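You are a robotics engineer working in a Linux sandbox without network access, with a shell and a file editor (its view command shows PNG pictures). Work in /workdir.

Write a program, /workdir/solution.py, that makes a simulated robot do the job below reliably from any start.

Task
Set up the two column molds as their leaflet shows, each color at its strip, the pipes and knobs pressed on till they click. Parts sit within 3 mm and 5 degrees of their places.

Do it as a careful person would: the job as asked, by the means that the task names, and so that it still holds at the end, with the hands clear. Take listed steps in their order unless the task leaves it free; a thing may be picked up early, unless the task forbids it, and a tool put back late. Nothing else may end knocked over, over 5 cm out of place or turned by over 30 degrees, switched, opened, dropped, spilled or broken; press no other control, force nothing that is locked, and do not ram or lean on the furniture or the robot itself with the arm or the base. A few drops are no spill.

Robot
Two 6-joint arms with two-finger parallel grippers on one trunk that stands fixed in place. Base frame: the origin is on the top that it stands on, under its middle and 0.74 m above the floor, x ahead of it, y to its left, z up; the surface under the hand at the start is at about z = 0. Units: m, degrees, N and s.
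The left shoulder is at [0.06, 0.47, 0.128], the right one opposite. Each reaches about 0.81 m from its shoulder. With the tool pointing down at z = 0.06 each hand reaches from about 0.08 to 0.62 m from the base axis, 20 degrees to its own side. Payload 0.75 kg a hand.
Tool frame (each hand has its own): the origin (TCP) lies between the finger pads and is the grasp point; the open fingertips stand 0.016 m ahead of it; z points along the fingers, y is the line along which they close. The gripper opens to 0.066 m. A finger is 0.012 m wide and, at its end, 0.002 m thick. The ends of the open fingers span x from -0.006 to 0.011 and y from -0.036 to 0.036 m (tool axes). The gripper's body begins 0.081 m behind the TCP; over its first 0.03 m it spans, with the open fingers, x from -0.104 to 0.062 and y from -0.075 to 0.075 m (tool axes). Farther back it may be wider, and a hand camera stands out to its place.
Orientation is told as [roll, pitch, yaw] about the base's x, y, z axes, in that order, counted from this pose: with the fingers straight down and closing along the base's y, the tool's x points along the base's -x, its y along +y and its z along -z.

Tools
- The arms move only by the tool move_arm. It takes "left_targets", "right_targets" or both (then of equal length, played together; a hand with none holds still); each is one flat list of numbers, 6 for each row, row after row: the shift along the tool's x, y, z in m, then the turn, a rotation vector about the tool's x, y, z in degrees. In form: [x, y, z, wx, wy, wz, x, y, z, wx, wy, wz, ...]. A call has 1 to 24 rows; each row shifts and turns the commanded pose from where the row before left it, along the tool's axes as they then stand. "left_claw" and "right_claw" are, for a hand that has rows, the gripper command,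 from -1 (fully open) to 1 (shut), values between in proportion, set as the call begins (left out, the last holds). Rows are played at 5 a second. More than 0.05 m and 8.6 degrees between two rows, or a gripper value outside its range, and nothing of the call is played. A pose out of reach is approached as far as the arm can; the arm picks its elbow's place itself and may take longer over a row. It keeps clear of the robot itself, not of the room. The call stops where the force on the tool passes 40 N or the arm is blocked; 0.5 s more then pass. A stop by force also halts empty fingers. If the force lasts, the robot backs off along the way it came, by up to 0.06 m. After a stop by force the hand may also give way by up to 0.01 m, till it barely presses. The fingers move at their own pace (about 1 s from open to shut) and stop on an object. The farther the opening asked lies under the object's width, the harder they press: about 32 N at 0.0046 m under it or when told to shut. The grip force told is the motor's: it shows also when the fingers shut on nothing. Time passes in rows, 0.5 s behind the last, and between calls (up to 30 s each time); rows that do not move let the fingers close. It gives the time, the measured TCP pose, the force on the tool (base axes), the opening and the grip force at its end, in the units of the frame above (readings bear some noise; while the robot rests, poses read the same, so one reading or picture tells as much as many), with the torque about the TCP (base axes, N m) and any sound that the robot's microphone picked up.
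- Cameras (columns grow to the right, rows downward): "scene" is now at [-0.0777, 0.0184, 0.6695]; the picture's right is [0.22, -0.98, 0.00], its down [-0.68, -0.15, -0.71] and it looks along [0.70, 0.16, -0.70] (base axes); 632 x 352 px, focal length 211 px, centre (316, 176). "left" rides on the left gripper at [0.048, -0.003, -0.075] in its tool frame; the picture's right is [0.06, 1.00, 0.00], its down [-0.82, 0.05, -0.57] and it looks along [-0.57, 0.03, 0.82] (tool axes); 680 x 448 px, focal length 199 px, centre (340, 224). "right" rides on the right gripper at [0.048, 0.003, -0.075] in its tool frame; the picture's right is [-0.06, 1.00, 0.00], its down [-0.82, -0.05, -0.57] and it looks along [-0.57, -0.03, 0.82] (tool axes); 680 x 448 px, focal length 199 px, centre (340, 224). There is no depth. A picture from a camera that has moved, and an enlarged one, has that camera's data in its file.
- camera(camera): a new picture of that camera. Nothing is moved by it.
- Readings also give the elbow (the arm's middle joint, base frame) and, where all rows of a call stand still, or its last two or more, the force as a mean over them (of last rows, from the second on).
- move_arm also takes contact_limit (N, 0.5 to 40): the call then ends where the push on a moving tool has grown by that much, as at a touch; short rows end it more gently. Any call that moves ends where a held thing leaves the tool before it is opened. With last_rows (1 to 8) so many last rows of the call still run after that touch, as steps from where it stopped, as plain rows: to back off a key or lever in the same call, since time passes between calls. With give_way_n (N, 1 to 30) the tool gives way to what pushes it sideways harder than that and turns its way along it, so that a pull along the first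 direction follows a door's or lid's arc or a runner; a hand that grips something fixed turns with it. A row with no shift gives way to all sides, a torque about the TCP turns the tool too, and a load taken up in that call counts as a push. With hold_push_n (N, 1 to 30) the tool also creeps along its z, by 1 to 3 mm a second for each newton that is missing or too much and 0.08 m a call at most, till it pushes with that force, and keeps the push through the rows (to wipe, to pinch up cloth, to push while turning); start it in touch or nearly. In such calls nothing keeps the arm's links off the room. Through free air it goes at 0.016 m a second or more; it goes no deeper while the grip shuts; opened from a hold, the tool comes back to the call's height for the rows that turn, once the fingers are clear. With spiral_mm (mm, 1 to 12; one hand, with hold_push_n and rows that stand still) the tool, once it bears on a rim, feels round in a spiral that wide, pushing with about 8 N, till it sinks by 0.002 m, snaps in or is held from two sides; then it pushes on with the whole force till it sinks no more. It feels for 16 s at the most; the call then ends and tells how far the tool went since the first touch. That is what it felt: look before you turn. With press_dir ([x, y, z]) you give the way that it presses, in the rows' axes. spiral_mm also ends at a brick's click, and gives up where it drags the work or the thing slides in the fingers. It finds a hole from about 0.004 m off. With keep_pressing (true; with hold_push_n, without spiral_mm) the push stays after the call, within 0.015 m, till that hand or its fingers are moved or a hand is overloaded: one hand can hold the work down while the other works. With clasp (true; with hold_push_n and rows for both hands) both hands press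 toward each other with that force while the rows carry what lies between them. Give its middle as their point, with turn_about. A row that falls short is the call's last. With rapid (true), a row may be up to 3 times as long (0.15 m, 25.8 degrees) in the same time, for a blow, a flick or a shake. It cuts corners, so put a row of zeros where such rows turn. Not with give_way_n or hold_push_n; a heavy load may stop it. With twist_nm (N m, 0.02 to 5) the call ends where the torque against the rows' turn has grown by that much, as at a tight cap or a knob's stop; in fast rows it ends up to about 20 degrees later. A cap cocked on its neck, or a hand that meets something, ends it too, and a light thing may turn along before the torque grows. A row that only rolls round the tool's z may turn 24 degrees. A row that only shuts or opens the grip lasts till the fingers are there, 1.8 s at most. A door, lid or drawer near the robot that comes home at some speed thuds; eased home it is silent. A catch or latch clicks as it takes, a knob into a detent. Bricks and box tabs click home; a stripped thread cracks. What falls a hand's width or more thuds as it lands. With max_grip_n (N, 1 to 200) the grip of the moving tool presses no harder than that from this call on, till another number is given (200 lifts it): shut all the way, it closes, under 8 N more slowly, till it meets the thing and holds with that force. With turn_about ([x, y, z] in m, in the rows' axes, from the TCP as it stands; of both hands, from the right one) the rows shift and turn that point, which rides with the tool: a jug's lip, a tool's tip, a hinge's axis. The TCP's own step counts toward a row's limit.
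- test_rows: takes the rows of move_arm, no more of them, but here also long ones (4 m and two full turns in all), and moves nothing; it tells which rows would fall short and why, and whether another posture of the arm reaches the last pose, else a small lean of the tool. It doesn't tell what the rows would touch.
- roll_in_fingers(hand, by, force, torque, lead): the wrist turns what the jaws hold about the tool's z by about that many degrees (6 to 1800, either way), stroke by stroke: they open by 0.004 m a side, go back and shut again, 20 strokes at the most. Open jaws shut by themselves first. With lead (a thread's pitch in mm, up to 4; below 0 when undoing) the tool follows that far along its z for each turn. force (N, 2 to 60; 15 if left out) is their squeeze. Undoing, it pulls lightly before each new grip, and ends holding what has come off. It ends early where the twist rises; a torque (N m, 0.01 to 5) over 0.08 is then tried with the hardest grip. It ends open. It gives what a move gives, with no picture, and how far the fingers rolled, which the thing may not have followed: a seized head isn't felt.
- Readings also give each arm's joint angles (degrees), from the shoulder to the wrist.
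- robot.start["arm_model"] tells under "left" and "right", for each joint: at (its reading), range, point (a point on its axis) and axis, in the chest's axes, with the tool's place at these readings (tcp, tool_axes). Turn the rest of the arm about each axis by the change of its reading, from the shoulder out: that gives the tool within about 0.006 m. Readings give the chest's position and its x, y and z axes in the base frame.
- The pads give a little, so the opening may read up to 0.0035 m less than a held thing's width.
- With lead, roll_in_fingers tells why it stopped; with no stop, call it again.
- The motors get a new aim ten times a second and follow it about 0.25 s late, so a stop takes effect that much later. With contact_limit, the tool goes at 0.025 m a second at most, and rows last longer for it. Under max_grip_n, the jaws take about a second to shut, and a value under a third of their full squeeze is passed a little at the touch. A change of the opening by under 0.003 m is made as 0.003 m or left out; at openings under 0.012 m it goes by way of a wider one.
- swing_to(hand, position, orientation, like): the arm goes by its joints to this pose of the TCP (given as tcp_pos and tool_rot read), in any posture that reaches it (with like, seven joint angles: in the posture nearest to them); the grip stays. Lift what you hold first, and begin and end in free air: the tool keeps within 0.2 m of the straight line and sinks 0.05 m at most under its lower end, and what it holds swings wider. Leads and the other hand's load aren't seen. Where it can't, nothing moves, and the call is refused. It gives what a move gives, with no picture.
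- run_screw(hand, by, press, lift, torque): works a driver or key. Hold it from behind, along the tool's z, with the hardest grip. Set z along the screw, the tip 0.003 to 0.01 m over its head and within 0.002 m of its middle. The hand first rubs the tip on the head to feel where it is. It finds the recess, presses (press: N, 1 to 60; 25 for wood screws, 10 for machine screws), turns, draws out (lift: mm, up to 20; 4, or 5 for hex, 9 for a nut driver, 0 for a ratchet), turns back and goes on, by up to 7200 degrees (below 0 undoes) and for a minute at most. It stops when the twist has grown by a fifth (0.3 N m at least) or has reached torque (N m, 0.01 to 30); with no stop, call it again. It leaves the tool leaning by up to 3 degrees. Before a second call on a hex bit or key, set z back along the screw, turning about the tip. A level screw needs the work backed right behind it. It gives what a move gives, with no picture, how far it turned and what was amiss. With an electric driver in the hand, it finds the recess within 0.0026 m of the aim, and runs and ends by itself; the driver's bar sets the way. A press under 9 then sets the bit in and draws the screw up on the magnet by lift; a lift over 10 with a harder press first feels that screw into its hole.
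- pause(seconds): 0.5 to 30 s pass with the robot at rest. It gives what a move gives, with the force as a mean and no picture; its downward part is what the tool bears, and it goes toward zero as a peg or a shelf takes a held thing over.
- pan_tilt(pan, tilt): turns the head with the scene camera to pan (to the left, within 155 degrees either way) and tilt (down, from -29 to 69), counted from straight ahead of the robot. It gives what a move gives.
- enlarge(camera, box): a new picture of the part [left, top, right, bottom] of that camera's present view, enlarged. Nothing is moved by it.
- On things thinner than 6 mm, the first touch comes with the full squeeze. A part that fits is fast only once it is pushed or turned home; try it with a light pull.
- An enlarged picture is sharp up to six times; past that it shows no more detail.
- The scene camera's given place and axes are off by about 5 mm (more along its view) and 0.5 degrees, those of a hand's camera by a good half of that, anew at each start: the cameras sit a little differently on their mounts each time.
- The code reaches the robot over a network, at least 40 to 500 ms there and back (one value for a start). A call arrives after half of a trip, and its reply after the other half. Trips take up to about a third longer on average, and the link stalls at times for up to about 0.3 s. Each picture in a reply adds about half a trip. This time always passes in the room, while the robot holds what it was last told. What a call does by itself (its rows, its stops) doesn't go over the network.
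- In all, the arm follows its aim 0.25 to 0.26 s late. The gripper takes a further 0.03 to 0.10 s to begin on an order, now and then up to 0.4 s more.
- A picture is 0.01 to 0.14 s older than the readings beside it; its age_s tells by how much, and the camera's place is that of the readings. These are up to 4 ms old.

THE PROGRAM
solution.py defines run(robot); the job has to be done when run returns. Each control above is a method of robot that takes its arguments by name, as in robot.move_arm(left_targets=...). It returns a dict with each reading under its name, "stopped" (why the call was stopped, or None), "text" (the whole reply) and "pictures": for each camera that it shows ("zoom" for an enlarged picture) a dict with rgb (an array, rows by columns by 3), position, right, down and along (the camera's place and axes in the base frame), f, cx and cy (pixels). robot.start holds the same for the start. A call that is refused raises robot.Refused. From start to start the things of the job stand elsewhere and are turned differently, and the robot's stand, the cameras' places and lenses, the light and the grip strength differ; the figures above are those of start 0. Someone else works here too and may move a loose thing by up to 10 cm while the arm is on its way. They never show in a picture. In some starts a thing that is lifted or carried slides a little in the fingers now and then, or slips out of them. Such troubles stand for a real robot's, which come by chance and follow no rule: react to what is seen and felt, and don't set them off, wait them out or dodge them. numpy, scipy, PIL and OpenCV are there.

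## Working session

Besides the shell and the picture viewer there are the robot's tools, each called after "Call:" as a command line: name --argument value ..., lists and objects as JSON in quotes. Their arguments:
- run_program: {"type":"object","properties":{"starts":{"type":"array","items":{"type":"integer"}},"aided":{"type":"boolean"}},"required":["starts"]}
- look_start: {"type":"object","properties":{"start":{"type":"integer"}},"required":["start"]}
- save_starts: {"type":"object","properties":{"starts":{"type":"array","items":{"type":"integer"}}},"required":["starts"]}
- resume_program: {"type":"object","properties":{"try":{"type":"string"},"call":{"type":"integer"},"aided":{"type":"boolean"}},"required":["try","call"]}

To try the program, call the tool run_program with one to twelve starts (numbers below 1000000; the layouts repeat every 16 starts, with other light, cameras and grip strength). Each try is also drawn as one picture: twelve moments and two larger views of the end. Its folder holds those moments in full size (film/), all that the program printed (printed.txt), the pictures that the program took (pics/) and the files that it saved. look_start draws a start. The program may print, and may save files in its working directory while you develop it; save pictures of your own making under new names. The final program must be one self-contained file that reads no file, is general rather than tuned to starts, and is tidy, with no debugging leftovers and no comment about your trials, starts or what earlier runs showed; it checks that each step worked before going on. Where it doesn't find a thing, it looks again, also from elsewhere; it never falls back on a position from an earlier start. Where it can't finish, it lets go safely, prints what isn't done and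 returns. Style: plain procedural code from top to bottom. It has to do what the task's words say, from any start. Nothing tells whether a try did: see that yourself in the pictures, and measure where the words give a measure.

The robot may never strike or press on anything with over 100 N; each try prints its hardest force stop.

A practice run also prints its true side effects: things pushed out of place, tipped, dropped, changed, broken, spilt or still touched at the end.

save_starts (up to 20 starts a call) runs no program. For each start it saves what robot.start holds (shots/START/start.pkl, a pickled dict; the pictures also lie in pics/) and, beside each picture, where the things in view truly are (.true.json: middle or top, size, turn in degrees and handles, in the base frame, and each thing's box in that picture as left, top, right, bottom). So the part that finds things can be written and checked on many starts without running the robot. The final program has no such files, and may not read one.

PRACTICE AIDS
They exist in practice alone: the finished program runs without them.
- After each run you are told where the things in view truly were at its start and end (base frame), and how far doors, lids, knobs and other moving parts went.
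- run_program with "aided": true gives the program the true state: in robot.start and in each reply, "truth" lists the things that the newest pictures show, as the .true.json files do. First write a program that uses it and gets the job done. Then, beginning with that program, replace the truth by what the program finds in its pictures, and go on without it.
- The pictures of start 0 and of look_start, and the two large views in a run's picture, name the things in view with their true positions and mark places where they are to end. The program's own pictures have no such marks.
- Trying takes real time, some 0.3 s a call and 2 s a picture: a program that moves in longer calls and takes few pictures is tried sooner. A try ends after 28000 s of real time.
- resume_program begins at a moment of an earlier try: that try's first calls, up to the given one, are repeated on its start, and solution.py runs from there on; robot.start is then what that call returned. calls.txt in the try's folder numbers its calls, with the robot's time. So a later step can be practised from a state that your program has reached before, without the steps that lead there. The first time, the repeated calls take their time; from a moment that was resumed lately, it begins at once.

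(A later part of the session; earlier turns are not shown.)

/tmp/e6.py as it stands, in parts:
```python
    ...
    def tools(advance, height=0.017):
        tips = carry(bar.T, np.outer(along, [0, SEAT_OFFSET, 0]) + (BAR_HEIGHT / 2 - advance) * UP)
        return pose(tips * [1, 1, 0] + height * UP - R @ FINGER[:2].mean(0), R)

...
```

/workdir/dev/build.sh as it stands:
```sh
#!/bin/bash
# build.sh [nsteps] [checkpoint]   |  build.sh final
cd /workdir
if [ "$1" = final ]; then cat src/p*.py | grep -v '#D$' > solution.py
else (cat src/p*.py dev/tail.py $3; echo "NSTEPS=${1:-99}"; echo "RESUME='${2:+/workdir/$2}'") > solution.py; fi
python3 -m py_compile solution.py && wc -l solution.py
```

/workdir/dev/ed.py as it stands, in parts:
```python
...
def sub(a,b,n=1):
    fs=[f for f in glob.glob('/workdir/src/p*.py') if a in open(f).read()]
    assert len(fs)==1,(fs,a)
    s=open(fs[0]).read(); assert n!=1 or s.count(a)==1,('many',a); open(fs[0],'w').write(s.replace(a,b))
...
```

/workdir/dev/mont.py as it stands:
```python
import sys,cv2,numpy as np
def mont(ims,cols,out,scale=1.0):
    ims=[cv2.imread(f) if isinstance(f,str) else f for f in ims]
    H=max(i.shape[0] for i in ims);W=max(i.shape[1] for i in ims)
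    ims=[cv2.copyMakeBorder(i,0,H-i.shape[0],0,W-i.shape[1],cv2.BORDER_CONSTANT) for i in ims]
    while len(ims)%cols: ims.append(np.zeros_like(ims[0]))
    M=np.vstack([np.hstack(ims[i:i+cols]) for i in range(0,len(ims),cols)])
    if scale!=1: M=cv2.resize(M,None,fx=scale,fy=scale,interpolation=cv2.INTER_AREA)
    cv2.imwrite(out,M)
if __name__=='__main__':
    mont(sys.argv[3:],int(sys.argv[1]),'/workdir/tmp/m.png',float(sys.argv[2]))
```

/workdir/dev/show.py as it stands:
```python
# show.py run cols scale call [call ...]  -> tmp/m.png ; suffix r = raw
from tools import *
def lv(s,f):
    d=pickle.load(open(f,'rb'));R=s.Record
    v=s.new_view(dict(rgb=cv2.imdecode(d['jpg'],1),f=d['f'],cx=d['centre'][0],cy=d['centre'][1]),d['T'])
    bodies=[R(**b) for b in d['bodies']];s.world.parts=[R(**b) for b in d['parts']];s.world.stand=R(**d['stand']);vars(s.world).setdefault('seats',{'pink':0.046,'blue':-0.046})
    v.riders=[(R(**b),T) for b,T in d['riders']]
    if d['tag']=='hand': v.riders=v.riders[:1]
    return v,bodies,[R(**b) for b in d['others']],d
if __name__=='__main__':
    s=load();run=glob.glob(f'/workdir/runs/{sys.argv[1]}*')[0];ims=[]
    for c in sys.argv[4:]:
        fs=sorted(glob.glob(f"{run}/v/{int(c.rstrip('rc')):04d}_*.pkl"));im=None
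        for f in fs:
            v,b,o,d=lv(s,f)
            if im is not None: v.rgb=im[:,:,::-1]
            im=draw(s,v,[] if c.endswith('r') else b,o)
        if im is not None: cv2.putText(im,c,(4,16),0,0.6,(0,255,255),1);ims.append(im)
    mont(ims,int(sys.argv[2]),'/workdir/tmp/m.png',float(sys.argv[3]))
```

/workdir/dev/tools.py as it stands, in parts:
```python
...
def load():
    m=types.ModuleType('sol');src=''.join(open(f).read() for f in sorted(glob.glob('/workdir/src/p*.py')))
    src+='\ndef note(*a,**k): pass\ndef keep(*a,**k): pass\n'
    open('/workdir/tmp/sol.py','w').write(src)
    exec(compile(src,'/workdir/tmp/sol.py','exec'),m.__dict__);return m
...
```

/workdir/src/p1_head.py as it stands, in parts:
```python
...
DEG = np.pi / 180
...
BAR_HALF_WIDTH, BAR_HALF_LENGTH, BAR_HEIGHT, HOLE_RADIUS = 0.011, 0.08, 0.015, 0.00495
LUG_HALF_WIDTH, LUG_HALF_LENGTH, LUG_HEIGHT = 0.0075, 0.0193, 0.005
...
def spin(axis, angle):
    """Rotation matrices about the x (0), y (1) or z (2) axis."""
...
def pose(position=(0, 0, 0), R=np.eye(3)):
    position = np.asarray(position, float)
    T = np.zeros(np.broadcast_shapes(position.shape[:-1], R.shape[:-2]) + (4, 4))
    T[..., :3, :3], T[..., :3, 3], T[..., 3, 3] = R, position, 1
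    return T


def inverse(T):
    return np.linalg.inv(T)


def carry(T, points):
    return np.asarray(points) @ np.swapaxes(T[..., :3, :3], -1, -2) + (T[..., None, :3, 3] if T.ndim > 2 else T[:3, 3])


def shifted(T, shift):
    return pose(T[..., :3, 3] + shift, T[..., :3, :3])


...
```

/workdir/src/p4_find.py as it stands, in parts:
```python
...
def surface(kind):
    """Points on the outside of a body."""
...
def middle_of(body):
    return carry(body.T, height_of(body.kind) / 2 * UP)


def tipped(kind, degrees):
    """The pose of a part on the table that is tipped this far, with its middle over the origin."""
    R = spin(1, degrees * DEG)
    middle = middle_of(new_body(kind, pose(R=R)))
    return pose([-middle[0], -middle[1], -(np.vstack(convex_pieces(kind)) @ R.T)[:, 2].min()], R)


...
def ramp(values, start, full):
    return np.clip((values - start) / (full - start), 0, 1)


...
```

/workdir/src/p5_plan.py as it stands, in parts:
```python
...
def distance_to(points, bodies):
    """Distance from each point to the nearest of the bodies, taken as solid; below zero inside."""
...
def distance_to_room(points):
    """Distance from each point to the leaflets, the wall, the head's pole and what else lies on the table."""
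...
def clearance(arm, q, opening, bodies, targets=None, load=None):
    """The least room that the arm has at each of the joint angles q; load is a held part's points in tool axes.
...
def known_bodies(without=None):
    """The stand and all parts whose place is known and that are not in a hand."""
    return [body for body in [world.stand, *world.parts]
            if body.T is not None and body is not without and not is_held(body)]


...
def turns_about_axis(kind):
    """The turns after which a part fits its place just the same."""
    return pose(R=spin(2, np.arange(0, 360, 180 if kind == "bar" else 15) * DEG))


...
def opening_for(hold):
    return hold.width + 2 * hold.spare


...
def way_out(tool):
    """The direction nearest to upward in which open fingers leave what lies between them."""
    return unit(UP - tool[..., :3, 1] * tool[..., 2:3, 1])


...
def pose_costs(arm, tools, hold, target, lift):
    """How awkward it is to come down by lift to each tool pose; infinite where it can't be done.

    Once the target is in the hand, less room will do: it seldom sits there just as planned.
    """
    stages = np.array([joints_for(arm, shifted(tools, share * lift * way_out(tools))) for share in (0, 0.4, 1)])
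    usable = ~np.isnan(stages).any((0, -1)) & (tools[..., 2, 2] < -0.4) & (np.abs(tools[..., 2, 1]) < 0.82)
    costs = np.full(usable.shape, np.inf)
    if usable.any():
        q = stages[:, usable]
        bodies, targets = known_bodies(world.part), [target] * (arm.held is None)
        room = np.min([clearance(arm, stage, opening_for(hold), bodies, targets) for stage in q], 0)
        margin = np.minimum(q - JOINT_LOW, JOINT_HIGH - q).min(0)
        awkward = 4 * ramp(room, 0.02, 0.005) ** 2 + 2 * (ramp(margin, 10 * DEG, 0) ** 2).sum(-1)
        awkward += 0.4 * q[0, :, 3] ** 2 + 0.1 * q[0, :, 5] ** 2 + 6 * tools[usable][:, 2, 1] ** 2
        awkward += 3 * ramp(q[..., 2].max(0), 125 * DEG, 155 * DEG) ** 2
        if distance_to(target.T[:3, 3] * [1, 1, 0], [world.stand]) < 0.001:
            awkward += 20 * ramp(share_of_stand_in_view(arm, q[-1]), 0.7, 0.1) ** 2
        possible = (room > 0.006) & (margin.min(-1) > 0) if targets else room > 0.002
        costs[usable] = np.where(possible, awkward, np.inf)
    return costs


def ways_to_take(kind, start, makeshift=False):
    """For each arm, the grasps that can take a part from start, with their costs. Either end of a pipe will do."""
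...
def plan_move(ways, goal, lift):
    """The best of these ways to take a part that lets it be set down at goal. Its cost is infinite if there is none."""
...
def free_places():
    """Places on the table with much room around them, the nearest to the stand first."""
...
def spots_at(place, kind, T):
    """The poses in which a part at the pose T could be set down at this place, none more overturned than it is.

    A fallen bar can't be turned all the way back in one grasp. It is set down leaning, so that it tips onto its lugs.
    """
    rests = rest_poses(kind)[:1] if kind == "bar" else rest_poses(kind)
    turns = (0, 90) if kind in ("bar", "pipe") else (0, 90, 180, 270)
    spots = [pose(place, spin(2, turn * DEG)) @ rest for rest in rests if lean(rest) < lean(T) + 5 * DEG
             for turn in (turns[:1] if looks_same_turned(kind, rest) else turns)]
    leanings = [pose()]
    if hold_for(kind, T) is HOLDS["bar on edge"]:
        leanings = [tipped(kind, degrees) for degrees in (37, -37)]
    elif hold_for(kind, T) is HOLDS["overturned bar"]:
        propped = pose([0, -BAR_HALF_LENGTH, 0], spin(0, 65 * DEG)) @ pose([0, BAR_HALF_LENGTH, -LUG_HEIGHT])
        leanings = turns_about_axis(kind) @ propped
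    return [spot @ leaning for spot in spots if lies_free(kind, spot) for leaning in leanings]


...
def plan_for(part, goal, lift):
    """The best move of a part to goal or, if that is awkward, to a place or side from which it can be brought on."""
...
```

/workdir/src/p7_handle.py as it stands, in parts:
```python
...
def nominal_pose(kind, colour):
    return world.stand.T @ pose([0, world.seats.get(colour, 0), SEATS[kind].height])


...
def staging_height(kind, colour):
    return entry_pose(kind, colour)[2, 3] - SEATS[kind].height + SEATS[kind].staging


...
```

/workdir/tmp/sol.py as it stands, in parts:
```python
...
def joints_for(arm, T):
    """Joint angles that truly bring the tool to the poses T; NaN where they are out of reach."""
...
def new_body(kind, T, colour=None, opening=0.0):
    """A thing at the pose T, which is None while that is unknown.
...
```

```bash
cd /workdir; ls runs/042_start143 runs/042_start143/v | head -60; cat dev/tail.py; cat dev/x20.py; cat dev/show1.py
```

```text
runs/042_start143:
calls.txt
cp_bar_None.pkl
drive.jsonl
film
film.png
log.txt
pics
printed.txt
solution.py
v

runs/042_start143/v:
1006_place.pkl
1007_place.pkl
1008_search.pkl
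1010_overview.pkl
1014_look.pkl
1014_lookf.pkl
1016_look.pkl
1019_look.pkl
1023_hand.pkl
1029_place.pkl
1030_place.pkl
1031_search.pkl
1033_overview.pkl
1037_place.pkl
1038_place.pkl
1039_search.pkl
1042_search.pkl
1044_overview.pkl
1048_place.pkl
1049_place.pkl
1050_search.pkl
1053_search.pkl
1055_overview.pkl
1059_look.pkl
1059_lookf.pkl
1065_place.pkl
1066_overview.pkl
1066_place.pkl
1070_place.pkl
1071_place.pkl
1072_search.pkl
1074_overview.pkl
1078_look.pkl
1078_lookf.pkl
1085_place.pkl
1086_overview.pkl
1086_place.pkl
1090_place.pkl
1091_place.pkl
1092_search.pkl
1095_search.pkl
1097_overview.pkl
1100_look.pkl
1100_lookf.pkl
1106_place.pkl
1107_overview.pkl
1107_place.pkl


# ======== development only
import pickle as _pk, os as _os, time as _time, traceback as _tb, copy as _copy
_D = Record(n=0, calls=0, t0=_time.time(), clock=0, log=open('log.txt', 'a') if __name__ != 'sol' else None)
def _fmt(a):
    if isinstance(a, (float, np.floating)): return '%.2f' % a if abs(a) >= 0.7 or a == 0 else '%.3f' % a
    if isinstance(a, np.ndarray): return '[' + ' '.join(('%.1f' if np.abs(a).max() > 0.9 else '%.2f' if np.abs(a).max() > 0.6 else '%.3f') % x for x in a.ravel()) + ']'
    if isinstance(a, (list, tuple)): return '(' + ' '.join(map(_fmt, a)) + ')'
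    return str(a)
def note(*a):
    _D.log.write('%d ' % _D.calls + ' '.join(map(_fmt, a)) + '\n'); _D.log.flush()
def heard(reply):
    _D.clock = reply.get('clock')
    if reply['stopped']: note('STOPPED', reply['stopped'])
    for l in reply['text'].split('\n'):
        if any(w in l.lower() for w in ('click', 'thud', 'sound', 'heard', 'crack')): note('HEARD', l[:200])
def trace(arm, before, aimed, aim, touching, stopped):
    import json, sys
    with open('drive.jsonl', 'a') as f:
        f.write(json.dumps(dict(call=_D.calls, by=sys._getframe(2).f_code.co_name, side=arm.side, touching=bool(touching), stopped=bool(stopped), opening=arm.opening,
            held=arm.held and arm.held.kind, force=list(arm.force), clock=_D.clock,
            **{k: [round(float(x), 3) for x in v / DEG] for k, v in dict(before=before, aimed=aimed, aim=aim, q=arm.q, sag=arm.sag, play=arm.play).items()})) + '\n')
def keep(tag, v, bodies, others=()):
    _os.makedirs('v', exist_ok=True)
    B = lambda b: {k: x for k, x in vars(b).items() if k != 'views'}
    d = dict(tag=tag, jpg=cv2.imencode('.png', v.rgb)[1], T=v.T, f=v.f, centre=v.centre, riders=[(B(b), T) for b, T in v.riders], bodies=[B(b) for b in bodies],
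             others=[B(b) for b in others], parts=[B(b) for b in world.parts], stand=B(world.stand), truth=getattr(_D, 'truth', None),
             arms={k: dict(q=a.q, lens=a.lens, in_hand=getattr(a, 'in_hand', None), tool=tool_pose(a)) for k, a in world.arms.items()})
    _pk.dump(d, open('v/%04d_%s.pkl' % (_D.calls, tag), 'wb'))
class _Robot:
    def __init__(s, r): s.r = r; s.start = r.start; s.Refused = r.Refused
    def __getattr__(s, k):
        f = getattr(s.r, k)
        def g(*a, **kw):
            _D.calls += 1; r = f(*a, **kw)
            if r.get('truth'): _D.truth = r['truth']
            return r
        return g
def checkpoint(*a):
    note('==== STEP', a, 'clock', _D.clock, 'real', int(_time.time() - _D.t0))
    d = {k: v for k, v in vars(world).items() if k != 'robot'}
    d['cameras'] = {k: Record(f=v.f, centre=v.centre, size=v.size) for k, v in d['cameras'].items()}
    _pk.dump((d, _D.calls, a), open('cp_%s_%s.pkl' % a, 'wb'))
_run = run
def run(robot):
    global begin, STEPS
    robot = _Robot(robot)
    if RESUME:
        d, _D.calls, a = _pk.load(open(RESUME, 'rb'))
        if 'experiment' in globals():
            vars(world).update(d, robot=robot)
            try: experiment(robot)
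            except Exception as e: note('EXC', _tb.format_exc()[-900:]); print('EXC', repr(e))
            return
        STEPS = STEPS[STEPS.index(a):]
        def begin(robot): vars(world).update(d, robot=robot)
    STEPS = STEPS[:NSTEPS]
    try: _run(robot)
    except Exception as e:
        note('EXC', _tb.format_exc()[-900:]); print('EXC', repr(e))
    note('END clock', _D.clock, 'real', int(_time.time() - _D.t0))


def experiment(robot):
    global begin, STEPS
    for arm in world.arms.values():
        arm.q = read_joints(arm, robot.start); arm.aim = arm.q + lag_at(arm, arm.q)[0]; arm.adrift = True; arm.opening = robot.start[arm.side + '_grip_width']
    bar = [p for p in world.parts if p.kind == 'bar'][0]; bar.T = None; bar.fell = True; world.head_direction = None
    begin = lambda r: None; STEPS = STEPS[:7]; _D.calls = 1000
    _run(robot)
    note('END clock', _D.clock)
# show1.py run cols scale file-prefix ... (one panel a file; suffix r = raw)
from show import *
s=load();run=glob.glob(f'/workdir/runs/{sys.argv[1]}*')[0];ims=[]
for c in sys.argv[4:]:
    raw=c.endswith(':r');c=c.replace(':r','')
    v,b,o,d=lv(s,f'{run}/v/{c}.pkl');im=draw(s,v,[] if raw else b,o);cv2.putText(im,c,(4,16),0,0.6,(0,255,255),1);ims.append(im)
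mont(ims,int(sys.argv[2]),'/workdir/tmp/m.png',float(sys.argv[3]))
```

```bash
cd /workdir/dev; python show1.py 042 3 0.7 1019_look 1023_hand 1031_search 1059_look:r 1078_look:r 1033_overview; cat tools.py show.py; ls ../runs/042_start143/v | grep -E "^10(59|78)"
```

```text
import sys,pickle,glob,cv2,numpy as np,types
sys.path.insert(0,'/workdir/dev')
from mont import mont
np.set_printoptions(precision=3,suppress=True,linewidth=200)
def load():
    m=types.ModuleType('sol');src=''.join(open(f).read() for f in sorted(glob.glob('/workdir/src/p*.py')))
    src+='\ndef note(*a,**k): pass\ndef keep(*a,**k): pass\n'
    open('/workdir/tmp/sol.py','w').write(src)
    exec(compile(src,'/workdir/tmp/sol.py','exec'),m.__dict__);return m
def draw(s,v,bodies,others=(),k=1,crop=False,mask=False):
    im=cv2.resize(np.ascontiguousarray(v.rgb[:,:,::-1]),None,fx=k,fy=k,interpolation=cv2.INTER_CUBIC)
    U=[]
    for b in bodies:
        L,uv,n=s.visible_edges(v,b,[*bodies,*others]);U.append(uv)
        for u in uv: cv2.circle(im,tuple(map(int,((u*k-0.5)*16))),9,(0,255,0),-1,cv2.LINE_AA,4)
    if crop and len(np.vstack(U)):
        U=np.vstack(U)*k;a=np.maximum(U.min(0)-20,0).astype(int);b=(U.max(0)+20).astype(int);im=im[a[1]:b[1],a[0]:b[0]]
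    return im
def shape_fit(s,groups,free,names,sigmas=(3,2,1.5,1,1,1,1)):
    """groups: list of (view,bodies,others)"""
    slot={id(f.thing):6*i for i,f in enumerate(free)};N0=6*len(free);N=N0+len(names)
    for sigma in sigmas:
        A=np.zeros((N,N));y=np.zeros(N);A[range(N0,N),range(N0,N)]=[1/(0.1 if 'ENING' in n else 0.002)**2 for n in names];rs=[]
        for f in free:
            k=slot[id(f.thing)];A[k:k+6,k:k+6]+=f.weight;y[k:k+6]-=f.weight@s.twist_between(f.start,f.thing.T)
        for v,bodies,others in groups:
            cam=getattr(v,'cam',v);v.T=cam.T
            for b in bodies:
                L,uv,n=s.visible_edges(v,b,[*bodies,*others])
                if len(L)<5: continue
                r,w=s.nearest_edges(v,uv,n,sigma);P=s.carry(b.T,L);Q=s.carry(s.inverse(v.T),P)
                g=np.c_[n,-(n*Q[:,:2]).sum(1)/Q[:,2]]*(v.f/Q[:,2:])@v.T[:3,:3].T;J=np.zeros((len(P),N))
                for f,sg in((b,1),(cam,-1)):
                    if id(f) in slot: J[:,slot[id(f)]:slot[id(f)]+6]=sg*np.c_[np.cross(P-f.T[:3,3],g),g]
                e=s.carry(s.inverse(b.T),v.T[:3,3]);st=4*np.linalg.norm(e)/v.f
                E0=s.outline(b,e,st)[:,:3];idx=np.abs(E0[None]-L[:,None]).sum(2).argmin(1)
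                for j,nm in enumerate(names):
                    s.__dict__[nm]+=1e-8;E1=s.outline(b,e,st)[:,:3];s.__dict__[nm]-=1e-8
                    if len(E1)==len(E0): J[:,N0+j]=(((E1-E0)[idx]/1e-8)@b.T[:3,:3].T*g).sum(1)
                W=w/(1+(r/(sigma*0.6))**2);A+=J.T@(J*W[:,None]);y+=J.T@(W*r);rs.append(np.abs(r[w>.3]))
        d=np.linalg.solve(A,y)
        for f in free: f.thing.T=s.nudged(f.thing.T,d[slot[id(f.thing)]:slot[id(f.thing)]+6])
        for j,nm in enumerate(names): s.__dict__[nm]+=d[N0+j]
    print('med',np.median(np.concatenate(rs)).round(3),{k:round(float(s.__dict__[k])*1000,2) for k in names})
def picture(r,n):
    import json,os
    from PIL import Image
    calls=[int(l.split()[0]) for l in open(r+'/calls.txt') if l.split()[0].isdigit() and l.split()[3] in('camera','enlarge')]
    fs=sorted((f for f in glob.glob(r+'/pics/*.json') if not os.path.basename(f).startswith('000') and 'true' not in f),key=lambda f:int(os.path.basename(f).split('_')[0]))
    f=fs[calls.index(n)];p=json.load(open(f));p['rgb']=np.array(Image.open(f[:-4]+'png').convert('RGB'));return p
# show.py run cols scale call [call ...]  -> tmp/m.png ; suffix r = raw
from tools import *
def lv(s,f):
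    d=pickle.load(open(f,'rb'));R=s.Record
    v=s.new_view(dict(rgb=cv2.imdecode(d['jpg'],1),f=d['f'],cx=d['centre'][0],cy=d['centre'][1]),d['T'])
    bodies=[R(**b) for b in d['bodies']];s.world.parts=[R(**b) for b in d['parts']];s.world.stand=R(**d['stand']);vars(s.world).setdefault('seats',{'pink':0.046,'blue':-0.046})
    v.riders=[(R(**b),T) for b,T in d['riders']]
    if d['tag']=='hand': v.riders=v.riders[:1]
    return v,bodies,[R(**b) for b in d['others']],d
if __name__=='__main__':
    s=load();run=glob.glob(f'/workdir/runs/{sys.argv[1]}*')[0];ims=[]
    for c in sys.argv[4:]:
        fs=sorted(glob.glob(f"{run}/v/{int(c.rstrip('rc')):04d}_*.pkl"));im=None
        for f in fs:
            v,b,o,d=lv(s,f)
            if im is not None: v.rgb=im[:,:,::-1]
            im=draw(s,v,[] if c.endswith('r') else b,o)
        if im is not None: cv2.putText(im,c,(4,16),0,0.6,(0,255,255),1);ims.append(im)
    mont(ims,int(sys.argv[2]),'/workdir/tmp/m.png',float(sys.argv[3]))
1059_look.pkl
1059_lookf.pkl
1078_look.pkl
1078_lookf.pkl
```

View /workdir/tmp/m.png

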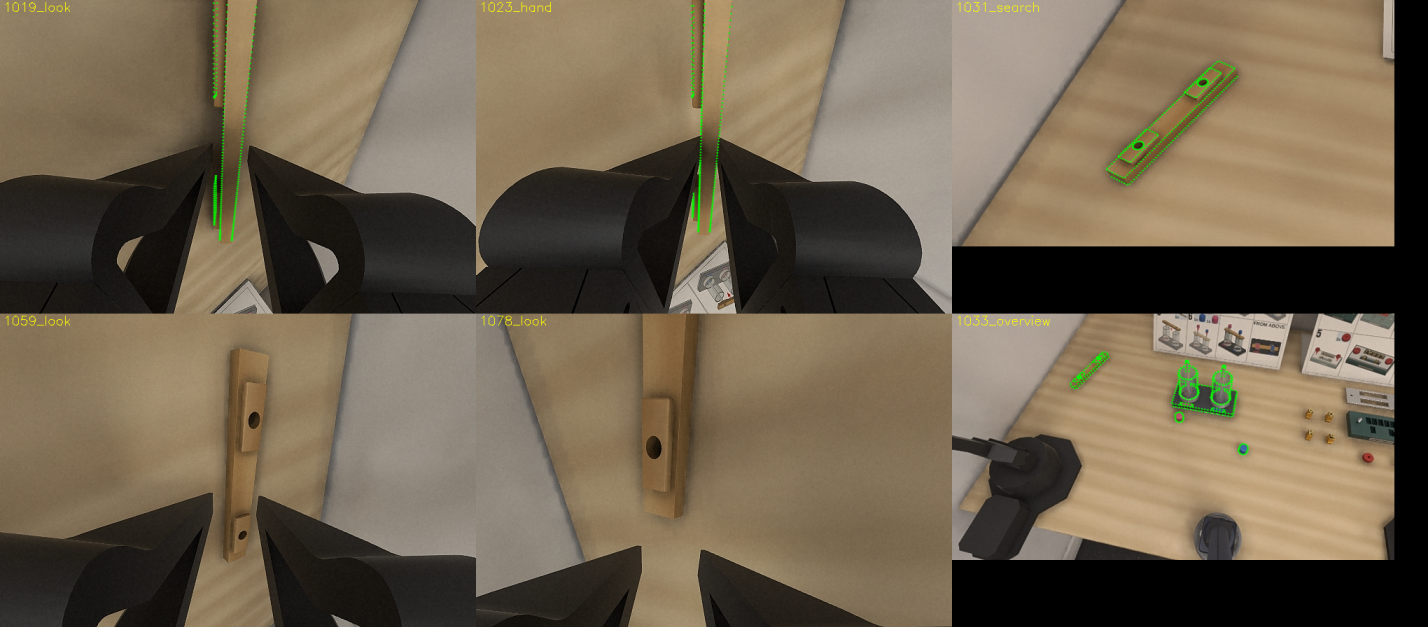

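```bash
cd /workdir/dev; cat > w42.py <<'EOF'
from show import *
import time
s=load();W=s.world;DEG=s.DEG
def restore(run='042_start143',cp='cp_bar_None.pkl'):
    d,n,a=pickle.load(open(f'/workdir/runs/{run}/{cp}','rb'));vars(W).update(d);W.setbacks=0
    for arm in W.arms.values(): arm.held=None;arm.correction=arm.mounting
    bar=[p for p in W.parts if p.kind=='bar'][0];W.part=bar;return bar
def why(arm,tools,hold,target,lift):
    stages=np.array([s.joints_for(arm,s.shifted(tools,sh*lift*s.way_out(tools))) for sh in (0,.4,1)])
    ok=~np.isnan(stages).any((0,-1));out=[]
    for i in np.ndindex(ok.shape):
        r=None
        if ok[i]: r=[round(float(s.clearance(arm,st[i][None],s.opening_for(hold),s.known_bodies(W.part),[target]*(arm.held is None))[0])*1000,1) for st in stages]
        out.append((i,ok[i],tools[i][2,2].round(2),tools[i][2,1].round(2),(stages[0][i]/DEG).round(0),r))
    return out
EOF
cat > t1.py <<'EOF'
from w42 import *
bar=restore()
v,b,o,d=lv(s,'/workdir/runs/042_start143/v/1031_search.pkl');T=b[0].T;bar=restore();bar.T=T;print(T)
goal=s.nominal_pose('bar',None);lift=s.staging_height('bar',None)+0.008
t=time.time();ways=s.ways_to_take('bar',T,True);print(time.time()-t)
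for w in ways:
    print(w.arm.side,w.costs.shape)
    for i in np.ndindex(w.costs.shape):
        if np.isfinite(w.costs[i]):
            tool=T@w.grasps[i];print(i,round(w.costs[i],1),tool[:3,3],tool[:3,2],(s.joints_for(w.arm,tool)/DEG).round(0))
for place in s.free_places()[::3][:12]:
    sp=s.spots_at(place,'bar',T);print(place,[round(s.plan_move(ways,x,s.HOVER).cost,1) for x in sp])
EOF
python t1.py
```

```text
[[-0.28  -0.96   0.     0.406]
 [-0.96   0.28  -0.     0.484]
 [ 0.    -0.    -1.     0.015]
 [ 0.     0.     0.     1.   ]]
0.0519864559173584
left (2, 19)
(0, 0) 2.5 [0.465 0.466 0.02 ] [ 0. -0. -1.] [ -1.  22. 101.   4.  60. -14.]
(0, 1) 2.8 [0.467 0.466 0.019] [-0.125  0.036 -0.991] [ -0.  26.  94.   2.  70. -12.]
(0, 2) 3.1 [0.468 0.466 0.019] [-0.248  0.072 -0.966] [  1.  31.  87.   0.  80. -10.]
(0, 3) 3.3 [0.469 0.465 0.018] [-0.367  0.107 -0.924] [  2.  37.  79.  -1.  89. -10.]
(0, 4) 3.5 [0.47  0.465 0.017] [-0.48   0.14  -0.866] [ 2. 42. 71. -3. 99. -9.]
(0, 5) 4.2 [0.471 0.465 0.016] [-0.584  0.17  -0.793] [  3.  48.  63.  -4. 108.  -9.]
(0, 6) 7.4 [0.459 0.468 0.019] [ 0.585 -0.171 -0.793] [ -8.  10. 131.  79.  17. -90.]
(0, 7) 5.2 [0.46  0.468 0.019] [ 0.48  -0.14  -0.866] [ -6.  11. 126.  40.  21. -50.]
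(0, 8) 4.2 [0.462 0.467 0.02 ] [ 0.368 -0.107 -0.924] [ -5.  12. 120.  21.  30. -31.]
(0, 9) 3.6 [0.463 0.467 0.02 ] [ 0.249 -0.073 -0.966] [ -4.  15. 114.  12.  40. -22.]
(0, 10) 3.0 [0.464 0.467 0.02 ] [ 0.126 -0.037 -0.991] [ -2.  18. 108.   7.  50. -17.]
(0, 11) 2.5 [0.35 0.5  0.02] [ 0. -0. -1.] [ -8.   5. 127.   4.  51. -20.]
(0, 12) 2.8 [0.351 0.5   0.019] [-0.125  0.036 -0.991] [ -6.   9. 122.   1.  59. -16.]
(0, 13) 3.1 [0.353 0.499 0.019] [-0.248  0.072 -0.966] [ -4.  13. 117.  -1.  67. -14.]
(0, 14) 3.4 [0.354 0.499 0.018] [-0.367  0.107 -0.924] [ -3.  18. 111.  -3.  75. -12.]
(0, 15) 3.5 [0.355 0.499 0.017] [-0.48   0.14  -0.866] [ -2.  23. 106.  -5.  83. -10.]
(0, 16) 3.6 [0.356 0.498 0.016] [-0.584  0.17  -0.793] [ -1.  28. 101.  -6.  90. -10.]
(0, 17) 5.2 [0.348 0.501 0.02 ] [ 0.249 -0.073 -0.966] [-12.  -2. 138.  17.  34. -35.]
(0, 18) 3.5 [0.349 0.5   0.02 ] [ 0.126 -0.037 -0.991] [-10.   1. 133.   9.  42. -26.]
(1, 0) 3.9 [0.346 0.501 0.02 ] [ 0. -0. -1.] [ -8.   4. 128.   4.  51. 160.]
(1, 1) 5.4 [0.345 0.501 0.019] [ 0.126 -0.037 -0.991] [-10.   0. 134.   9.  42. 154.]
(1, 7) 7.3 [0.351 0.5   0.019] [-0.48   0.14  -0.866] [ -2.  22. 107.  -5.  83. 169.]
(1, 8) 6.3 [0.35 0.5  0.02] [-0.367  0.107 -0.924] [ -3.  17. 112.  -3.  75. 168.]
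(1, 9) 5.2 [0.349 0.5   0.02 ] [-0.248  0.072 -0.966] [ -4.  13. 118.  -1.  67. 166.]
(1, 10) 4.1 [0.348 0.501 0.02 ] [-0.125  0.036 -0.991] [ -6.   8. 123.   1.  59. 164.]
(1, 11) 4.1 [0.462 0.467 0.02 ] [ 0. -0. -1.] [ -1.  21. 102.   4.  60. 166.]
(1, 12) 3.9 [0.46  0.468 0.019] [ 0.126 -0.037 -0.991] [ -2.  18. 109.   7.  50. 163.]
(1, 13) 3.9 [0.459 0.468 0.019] [ 0.249 -0.073 -0.966] [ -4.  14. 115.  12.  40. 158.]
(1, 14) 4.0 [0.458 0.468 0.018] [ 0.368 -0.107 -0.924] [ -5.  12. 121.  21.  30. 148.]
(1, 15) 4.5 [0.457 0.469 0.017] [ 0.48  -0.14  -0.866] [ -7.  10. 127.  41.  21. 128.]
(1, 16) 6.0 [0.456 0.469 0.016] [ 0.585 -0.171 -0.793] [ -8.  10. 132.  81.  17.  87.]
(1, 17) 6.3 [0.464 0.467 0.02 ] [-0.248  0.072 -0.966] [  1.  31.  88.   0.  79. 170.]
(1, 18) 5.2 [0.463 0.467 0.02 ] [-0.125  0.036 -0.991] [ -0.  26.  95.   2.  69. 168.]
[0.22  0.072 0.   ] [inf, inf]
[0.188 0.136 0.   ] [inf, inf, inf, inf]
[ 0.38  -0.088  0.   ] [inf, inf, inf, inf]
[0.348 0.296 0.   ] [inf, inf, inf, inf]
[0.252 0.264 0.   ] [inf, inf, inf, inf]
[0.316 0.296 0.   ] [inf, inf, inf, inf]
[ 0.444 -0.088  0.   ] [inf, inf]
[0.156 0.072 0.   ] [inf, inf, inf, inf]
[0.284 0.296 0.   ] [inf, inf, inf, inf]
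[0.156 0.168 0.   ] [inf, inf, inf, inf]
[0.476 0.104 0.   ] [inf, inf]
[0.252 0.296 0.   ] [inf, inf, inf, inf]
```

```bash
cd /workdir/dev; cat > t2.py <<'EOF'
from w42 import *
v,b,o,d=lv(s,'/workdir/runs/042_start143/v/1010_overview.pkl');T=[x for x in b if x.kind=='bar'][0].T
v,b,o,dh=lv(s,'/workdir/runs/042_start143/v/1023_hand.pkl')
bar=restore();bar.T=T
goal=s.nominal_pose('bar',None);lift=s.staging_height('bar',None)+0.008
p=s.plan_for(bar,goal,lift);print(p.cost,p.goal,s.inverse(p.grasp),dh['arms']['left']['in_hand'],sep='\n')
arm=p.arm
for ih in (s.inverse(p.grasp),dh['arms']['left']['in_hand']):
    tools=p.goal@s.turns_about_axis('bar')@s.inverse(ih);arm.held=None
    for r in why(arm,tools,p.hold,s.new_body('bar',p.goal),0.06): print(r)
    arm.held=bar
    for r in why(arm,s.shifted(tools,0.004*s.UP),p.hold,s.new_body('bar',p.goal),0.056): print(r)
EOF
python t2.py
```

```text
10.640370879364855
[[ 0.799  0.    -0.602  0.257]
 [ 0.     1.     0.     0.264]
 [ 0.602  0.     0.799  0.005]
 [ 0.     0.     0.     1.   ]]
[[ 0.     1.     0.     0.002]
 [ 0.    -0.     1.    -0.01 ]
 [ 1.    -0.    -0.     0.015]
 [ 0.     0.     0.     1.   ]]
[[-0.032  0.999 -0.002  0.003]
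 [-0.044  0.001  0.999 -0.011]
 [ 0.999  0.032  0.044  0.019]
 [ 0.     0.     0.     1.   ]]
((0,), np.False_, np.float64(0.6), np.float64(0.8), array([nan, nan, nan, nan, nan, nan]), None)
((1,), np.True_, np.float64(-0.6), np.float64(0.8), array([ 27.,  32., 102.,  26.,  98., 113.]), [6.6, 21.0, 27.4])
((0,), np.False_, np.float64(0.6), np.float64(0.8), array([nan, nan, nan, nan, nan, nan]), None)
((1,), np.True_, np.float64(-0.6), np.float64(0.8), array([ 27.,  31., 102.,  26.,  99., 113.]), [10.6, 24.1, 27.6])
((0,), np.False_, np.float64(0.64), np.float64(0.77), array([nan, nan, nan, nan, nan, nan]), None)
((1,), np.True_, np.float64(-0.57), np.float64(0.82), array([ 25.,  33., 101.,  27., 100., 112.]), [-2.7, 17.0, 25.6])
((0,), np.False_, np.float64(0.64), np.float64(0.77), array([nan, nan, nan, nan, nan, nan]), None)
((1,), np.True_, np.float64(-0.57), np.float64(0.82), array([ 25.,  32., 101.,  27., 101., 112.]), [7.4, 20.1, 25.8])
```

```bash
cd /workdir/dev; cat ed.py; python - <<'EOF'
from ed import *
sub('''    stages = np.array([joints_for(arm, shifted(tools, share * lift * way_out(tools))) for share in (0, 0.4, 1)])
    usable = ~np.isnan(stages).any((0, -1)) & (tools[..., 2, 2] < -0.4) & (np.abs(tools[..., 2, 1]) < 0.82)
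''','''    stages = np.array([joints_for(arm, shifted(tools, share * lift * way_out(tools))) for share in (0, 0.4, 1)])
    slack = 0 if arm.held is None else 0.1
    usable = ~np.isnan(stages).any((0, -1)) & (tools[..., 2, 2] < slack) & (np.abs(tools[..., 2, 1]) < 0.82 + slack)
''')
sub('''        awkward += 3 * ramp(q[..., 2].max(0), 125 * DEG, 155 * DEG) ** 2
''','''        awkward += 3 * ramp(q[..., 2].max(0), 125 * DEG, 155 * DEG) ** 2 + 20 * (tools[usable][:, 2, 2] > -0.4)
''')
sub('''        propped = pose([0, -BAR_HALF_LENGTH, 0], spin(0, 65 * DEG)) @ pose([0, BAR_HALF_LENGTH, -LUG_HEIGHT])
        leanings = turns_about_axis(kind) @ propped
''','''        propped = pose([0, -BAR_HALF_LENGTH, 0], spin(0, 72 * DEG)) @ pose([0, BAR_HALF_LENGTH, -LUG_HEIGHT])
        leanings = turns_about_axis(kind) @ propped
''')
EOF
cat > t3.py <<'EOF'
from w42 import *
import collections
run=sys.argv[1];deg=int(sys.argv[2]);N=int(sys.argv[3])
bar=restore(run);rng=np.random.default_rng(1);c=collections.Counter()
goal=s.nominal_pose('bar',None);lift=s.staging_height('bar',None)+0.008
while sum(c.values())<N:
    T=s.pose([rng.uniform(.15,.5),rng.uniform(-.15,.5),0],s.spin(2,rng.uniform(0,6.3)))@s.tipped('bar',deg)
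    P=s.carry(T,s.surface('bar'))
    if min(s.distance_to(P,s.known_bodies(bar)).min(),s.distance_to_room(P+0.0).min())<0.004: continue
    bar.T=T;t=time.time();p=s.plan_for(bar,goal,lift);c[bool(np.isfinite(p.cost))]+=1
    print(s.middle_of(bar)[:2],round(np.arctan2(-T[0,1],T[1,1])/DEG),round(p.cost,1),'%.1fs'%(time.time()-t),*([p.arm.side,(T@p.grasp)[2,2].round(2),'->',s.middle_of(s.new_body('bar',p.goal))[:2]] if np.isfinite(p.cost) else [len(s.ways_to_take('bar',T,True))]))
print(c)
EOF
python t3.py 042_start143 180 24
```

```text
import glob
def sub(a,b,n=1):
    fs=[f for f in glob.glob('/workdir/src/p*.py') if a in open(f).read()]
    assert len(fs)==1,(fs,a)
    s=open(fs[0]).read(); assert n!=1 or s.count(a)==1,('many',a); open(fs[0],'w').write(s.replace(a,b))
def func(name,new):
    """replace top-level function"""
    import re
    for f in glob.glob('/workdir/src/p*.py'):
        s=open(f).read();m=re.search(r'^def %s\(.*?(?=^\n\n(?:def |@|# -)|\Z)'%name,s,re.S|re.M)
        if m:
            new=new.strip('\n')+'\n' if new.strip() else ''
            a,b=m.span()
            if not new: a-=2
            open(f,'w').write(s[:a]+new+s[b:]);return
    raise Exception(name)
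[0.329 0.468] 52 8.0 0.4s left -0.71 -> [0.246 0.136]
[0.482 0.053] 153 15.0 0.3s right -0.71 -> [ 0.438 -0.088]
[0.265 0.362] 109 7.5 0.4s left -0.71 -> [0.246 0.136]
[ 0.309 -0.063] 146 30.7 0.3s right -0.92 -> [0.476 0.162]
[0.221 0.021] -89 inf 1.5s 2
[0.248 0.165] -6 9.1 0.5s left -0.71 -> [0.246 0.136]
[0.487 0.321] -165 7.5 0.4s left -0.71 -> [0.246 0.136]
[ 0.331 -0.075] -135 7.8 0.6s left -0.71 -> [0.246 0.136]
[0.164 0.194] 166 11.0 0.5s left -0.71 -> [0.246 0.136]
[0.172 0.267] -52 7.7 0.4s left -0.71 -> [0.246 0.136]
[ 0.425 -0.025] -70 8.1 0.4s left -0.71 -> [0.246 0.136]
[ 0.217 -0.097] -51 15.8 0.6s right -0.71 -> [ 0.438 -0.088]
[0.451 0.42 ] 170 7.4 0.4s left -0.71 -> [0.246 0.136]
[0.402 0.393] 102 12.1 0.5s left -0.71 -> [0.246 0.136]
[0.225 0.266] -69 7.4 0.4s left -0.71 -> [0.246 0.136]
[ 0.487 -0.052] 174 28.7 0.4s right -0.87 -> [0.476 0.162]
[0.463 0.125] -147 inf 0.9s 1
[0.159 0.288] -28 7.7 0.5s left -0.71 -> [0.246 0.136]
[0.439 0.426] -122 11.7 0.4s left -0.71 -> [0.246 0.136]
[0.236 0.35 ] 76 25.6 0.8s left -0.79 -> [0.246 0.136]
[ 0.441 -0.109] -62 31.5 0.2s right -0.92 -> [0.476 0.162]
[0.208 0.094] 114 inf 1.4s 2
[ 0.392 -0.034] 143 7.3 0.3s left -0.71 -> [0.246 0.136]
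[0.152 0.021] 152 7.8 0.5s left -0.71 -> [0.246 0.136]
Counter({True: 21, False: 3})
```

```bash
cd /workdir/dev; python t3.py 042_start143 90 20 | cut -c1-80; python t3.py 042_start143 55 20 | cut -c1-80
```

```text
[0.329 0.468] 52 8.7 1.5s left -1.0 -> [0.348 0.296]
[0.482 0.053] 153 inf 0.8s 1
[0.265 0.362] 109 8.7 2.2s left -1.0 -> [0.252 0.264]
[ 0.309 -0.063] 146 10.0 1.0s left -1.0 -> [0.348 0.296]
[0.221 0.021] -89 8.8 2.6s left -1.0 -> [0.348 0.296]
[0.248 0.165] -6 9.1 2.4s left -1.0 -> [0.252 0.264]
[0.487 0.321] -165 8.7 1.5s left -1.0 -> [0.252 0.264]
[ 0.331 -0.075] -135 9.4 2.5s left -1.0 -> [0.252 0.264]
[0.164 0.194] 166 8.2 1.9s left -1.0 -> [0.348 0.296]
[0.172 0.267] -52 8.9 2.4s left -1.0 -> [0.252 0.264]
[ 0.425 -0.025] -70 inf 1.7s 2
[ 0.217 -0.097] -51 9.2 2.2s left -1.0 -> [0.252 0.264]
[0.451 0.42 ] 170 8.3 1.9s left -1.0 -> [0.348 0.296]
[0.402 0.393] 102 8.6 1.4s left -1.0 -> [0.348 0.296]
[0.225 0.266] -69 8.5 1.9s left -1.0 -> [0.348 0.296]
[ 0.487 -0.052] 174 11.6 0.8s right -1.0 -> [0.252 0.264]
[0.463 0.125] -147 8.2 0.6s left -1.0 -> [0.348 0.296]
[0.159 0.288] -28 9.6 2.4s left -1.0 -> [0.252 0.264]
[0.439 0.426] -122 8.1 1.3s left -1.0 -> [0.348 0.296]
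[0.236 0.35 ] 76 9.0 1.5s left -1.0 -> [0.252 0.264]
Counter({True: 18, False: 2})
[0.329 0.468] 52 11.7 1.5s left -0.82 -> [0.252 0.264]
[0.482 0.053] 153 inf 0.1s 0
[0.265 0.362] 109 10.3 2.1s left -0.82 -> [0.252 0.264]
[0.221 0.021] -89 11.2 1.5s left -0.82 -> [0.252 0.264]
[0.248 0.165] -6 10.6 1.6s left -0.82 -> [0.252 0.264]
[0.487 0.321] -165 13.9 0.8s left -0.82 -> [0.252 0.264]
[ 0.331 -0.075] -135 inf 0.5s 0
[0.164 0.194] 166 10.5 2.2s left -0.82 -> [0.348 0.296]
[0.172 0.267] -52 inf 1.4s 1
[ 0.425 -0.025] -70 inf 1.3s 2
[ 0.217 -0.097] -51 10.3 1.9s left -0.82 -> [0.252 0.264]
[0.451 0.42 ] 170 12.1 1.7s left -0.82 -> [0.252 0.264]
[0.402 0.393] 102 10.3 1.6s left -0.82 -> [0.252 0.264]
[0.225 0.266] -69 13.9 1.1s left -0.82 -> [0.252 0.264]
[ 0.487 -0.052] 174 inf 0.2s 0
[0.463 0.125] -147 inf 1.3s 1
[0.159 0.288] -28 inf 0.4s 0
[0.439 0.426] -122 11.6 0.8s left -0.82 -> [0.252 0.264]
[0.236 0.35 ] 76 10.6 1.7s left -0.82 -> [0.252 0.264]
[ 0.441 -0.109] -62 11.6 1.2s left -0.82 -> [0.252 0.264]
Counter({True: 13, False: 7})
```

```bash
cd /workdir; dev/build.sh 99 runs/040_start143/cp_bar_None.pkl dev/x20.py; tail -3 solution.py
```

```text
2102 solution.py
    note('END clock', _D.clock)
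NSTEPS=99
RESUME='/workdir/runs/040_start143/cp_bar_None.pkl'
```

Call:
resume_program --try "040_start143" --call 534

```text
start 143: the program ran to its end; ended at 2157 s after 898 calls; force stops 1, the hardest at 66 N; side effects: none; picture: runs/043_start143/film.png
truly, at the start (base frame, m): pipe end cup middle [0.183, 0.178, 0.012], turned -68.0 degrees; pink flower screen middle [0.453, 0.369, 0.071], turned 54.0 degrees; pipe end cup middle [0.194, 0.087, 0.012], turned -92.0 degrees; blue star screen middle [0.262, 0.066, 0.071], turned -83.0 degrees; wooden guide bar middle [0.25, 0.346, 0.008], turned 157.0 degrees; clear mold pipe middle [0.43, 0.262, 0.025], turned 27.0 degrees; pink pull knob middle [0.291, 0.159, 0.01], turned -93.0 degrees; clear mold pipe middle [0.418, -0.142, 0.025], turned 172.0 degrees; blue pull knob middle [0.229, -0.031, 0.01], turned -176.0 degrees; embosser bed middle [0.365, -0.39, 0.022], turned -90.0 degrees; clamp frame middle [0.47, -0.39, 0.005], turned -90.0 degrees; red clamp nut middle [0.27, -0.43, 0.007], turned 0.0 degrees; red clamp nut middle [0.27, -0.35, 0.007], turned 0.0 degrees; embosser leaflet middle [0.629, -0.39, 0.133], turned -90.0 degrees; letter o block middle [0.375, -0.255, 0.014], turned -87.0 degrees; letter p block middle [0.305, -0.255, 0.014], turned -85.0 degrees
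truly, at the end (base frame, m): pipe end cup middle [0.365, 0.146, 0.024], turned -40.0 degrees; pink flower screen middle [0.365, 0.147, 0.089], turned 25.0 degrees; pipe end cup middle [0.365, 0.054, 0.024], turned 29.0 degrees; blue star screen middle [0.366, 0.055, 0.089], turned -52.0 degrees; wooden guide bar middle [0.395, 0.595, 0.011], turned -178.0 degrees; clear mold pipe middle [0.365, 0.054, 0.068], turned 31.0 degrees; pink pull knob middle [0.291, 0.159, 0.01], turned -93.0 degrees; clear mold pipe middle [0.365, 0.146, 0.068], turned 17.0 degrees; blue pull knob middle [0.229, -0.031, 0.01], turned -176.0 degrees; embosser bed middle [0.365, -0.39, 0.022], turned -90.0 degrees; embosser leaflet middle [0.629, -0.39, 0.133], turned -90.0 degrees; clamp frame middle [0.47, -0.39, 0.005], turned -90.0 degrees; red clamp nut middle [0.27, -0.43, 0.007], turned 0.0 degrees; red clamp nut middle [0.27, -0.35, 0.007], turned 0.0 degrees; letter o block middle [0.375, -0.255, 0.014], turned -87.0 degrees; letter p block middle [0.305, -0.255, 0.014], turned -85.0 degrees
Trouble: it can't be found
Trouble: it can't be reached
Trouble: it can't be reached
Trouble: it can't be found
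Trouble: it can't be found
Trouble: it can't be found
Trouble: it can't be reached
Trouble: it can't be found
Trouble: it can't be found
Trouble: it can't be found
Trouble: it can't be found
Trouble: it can't be found
Trouble: it can't be found
Trouble: it can't be found
Not done: bar
```

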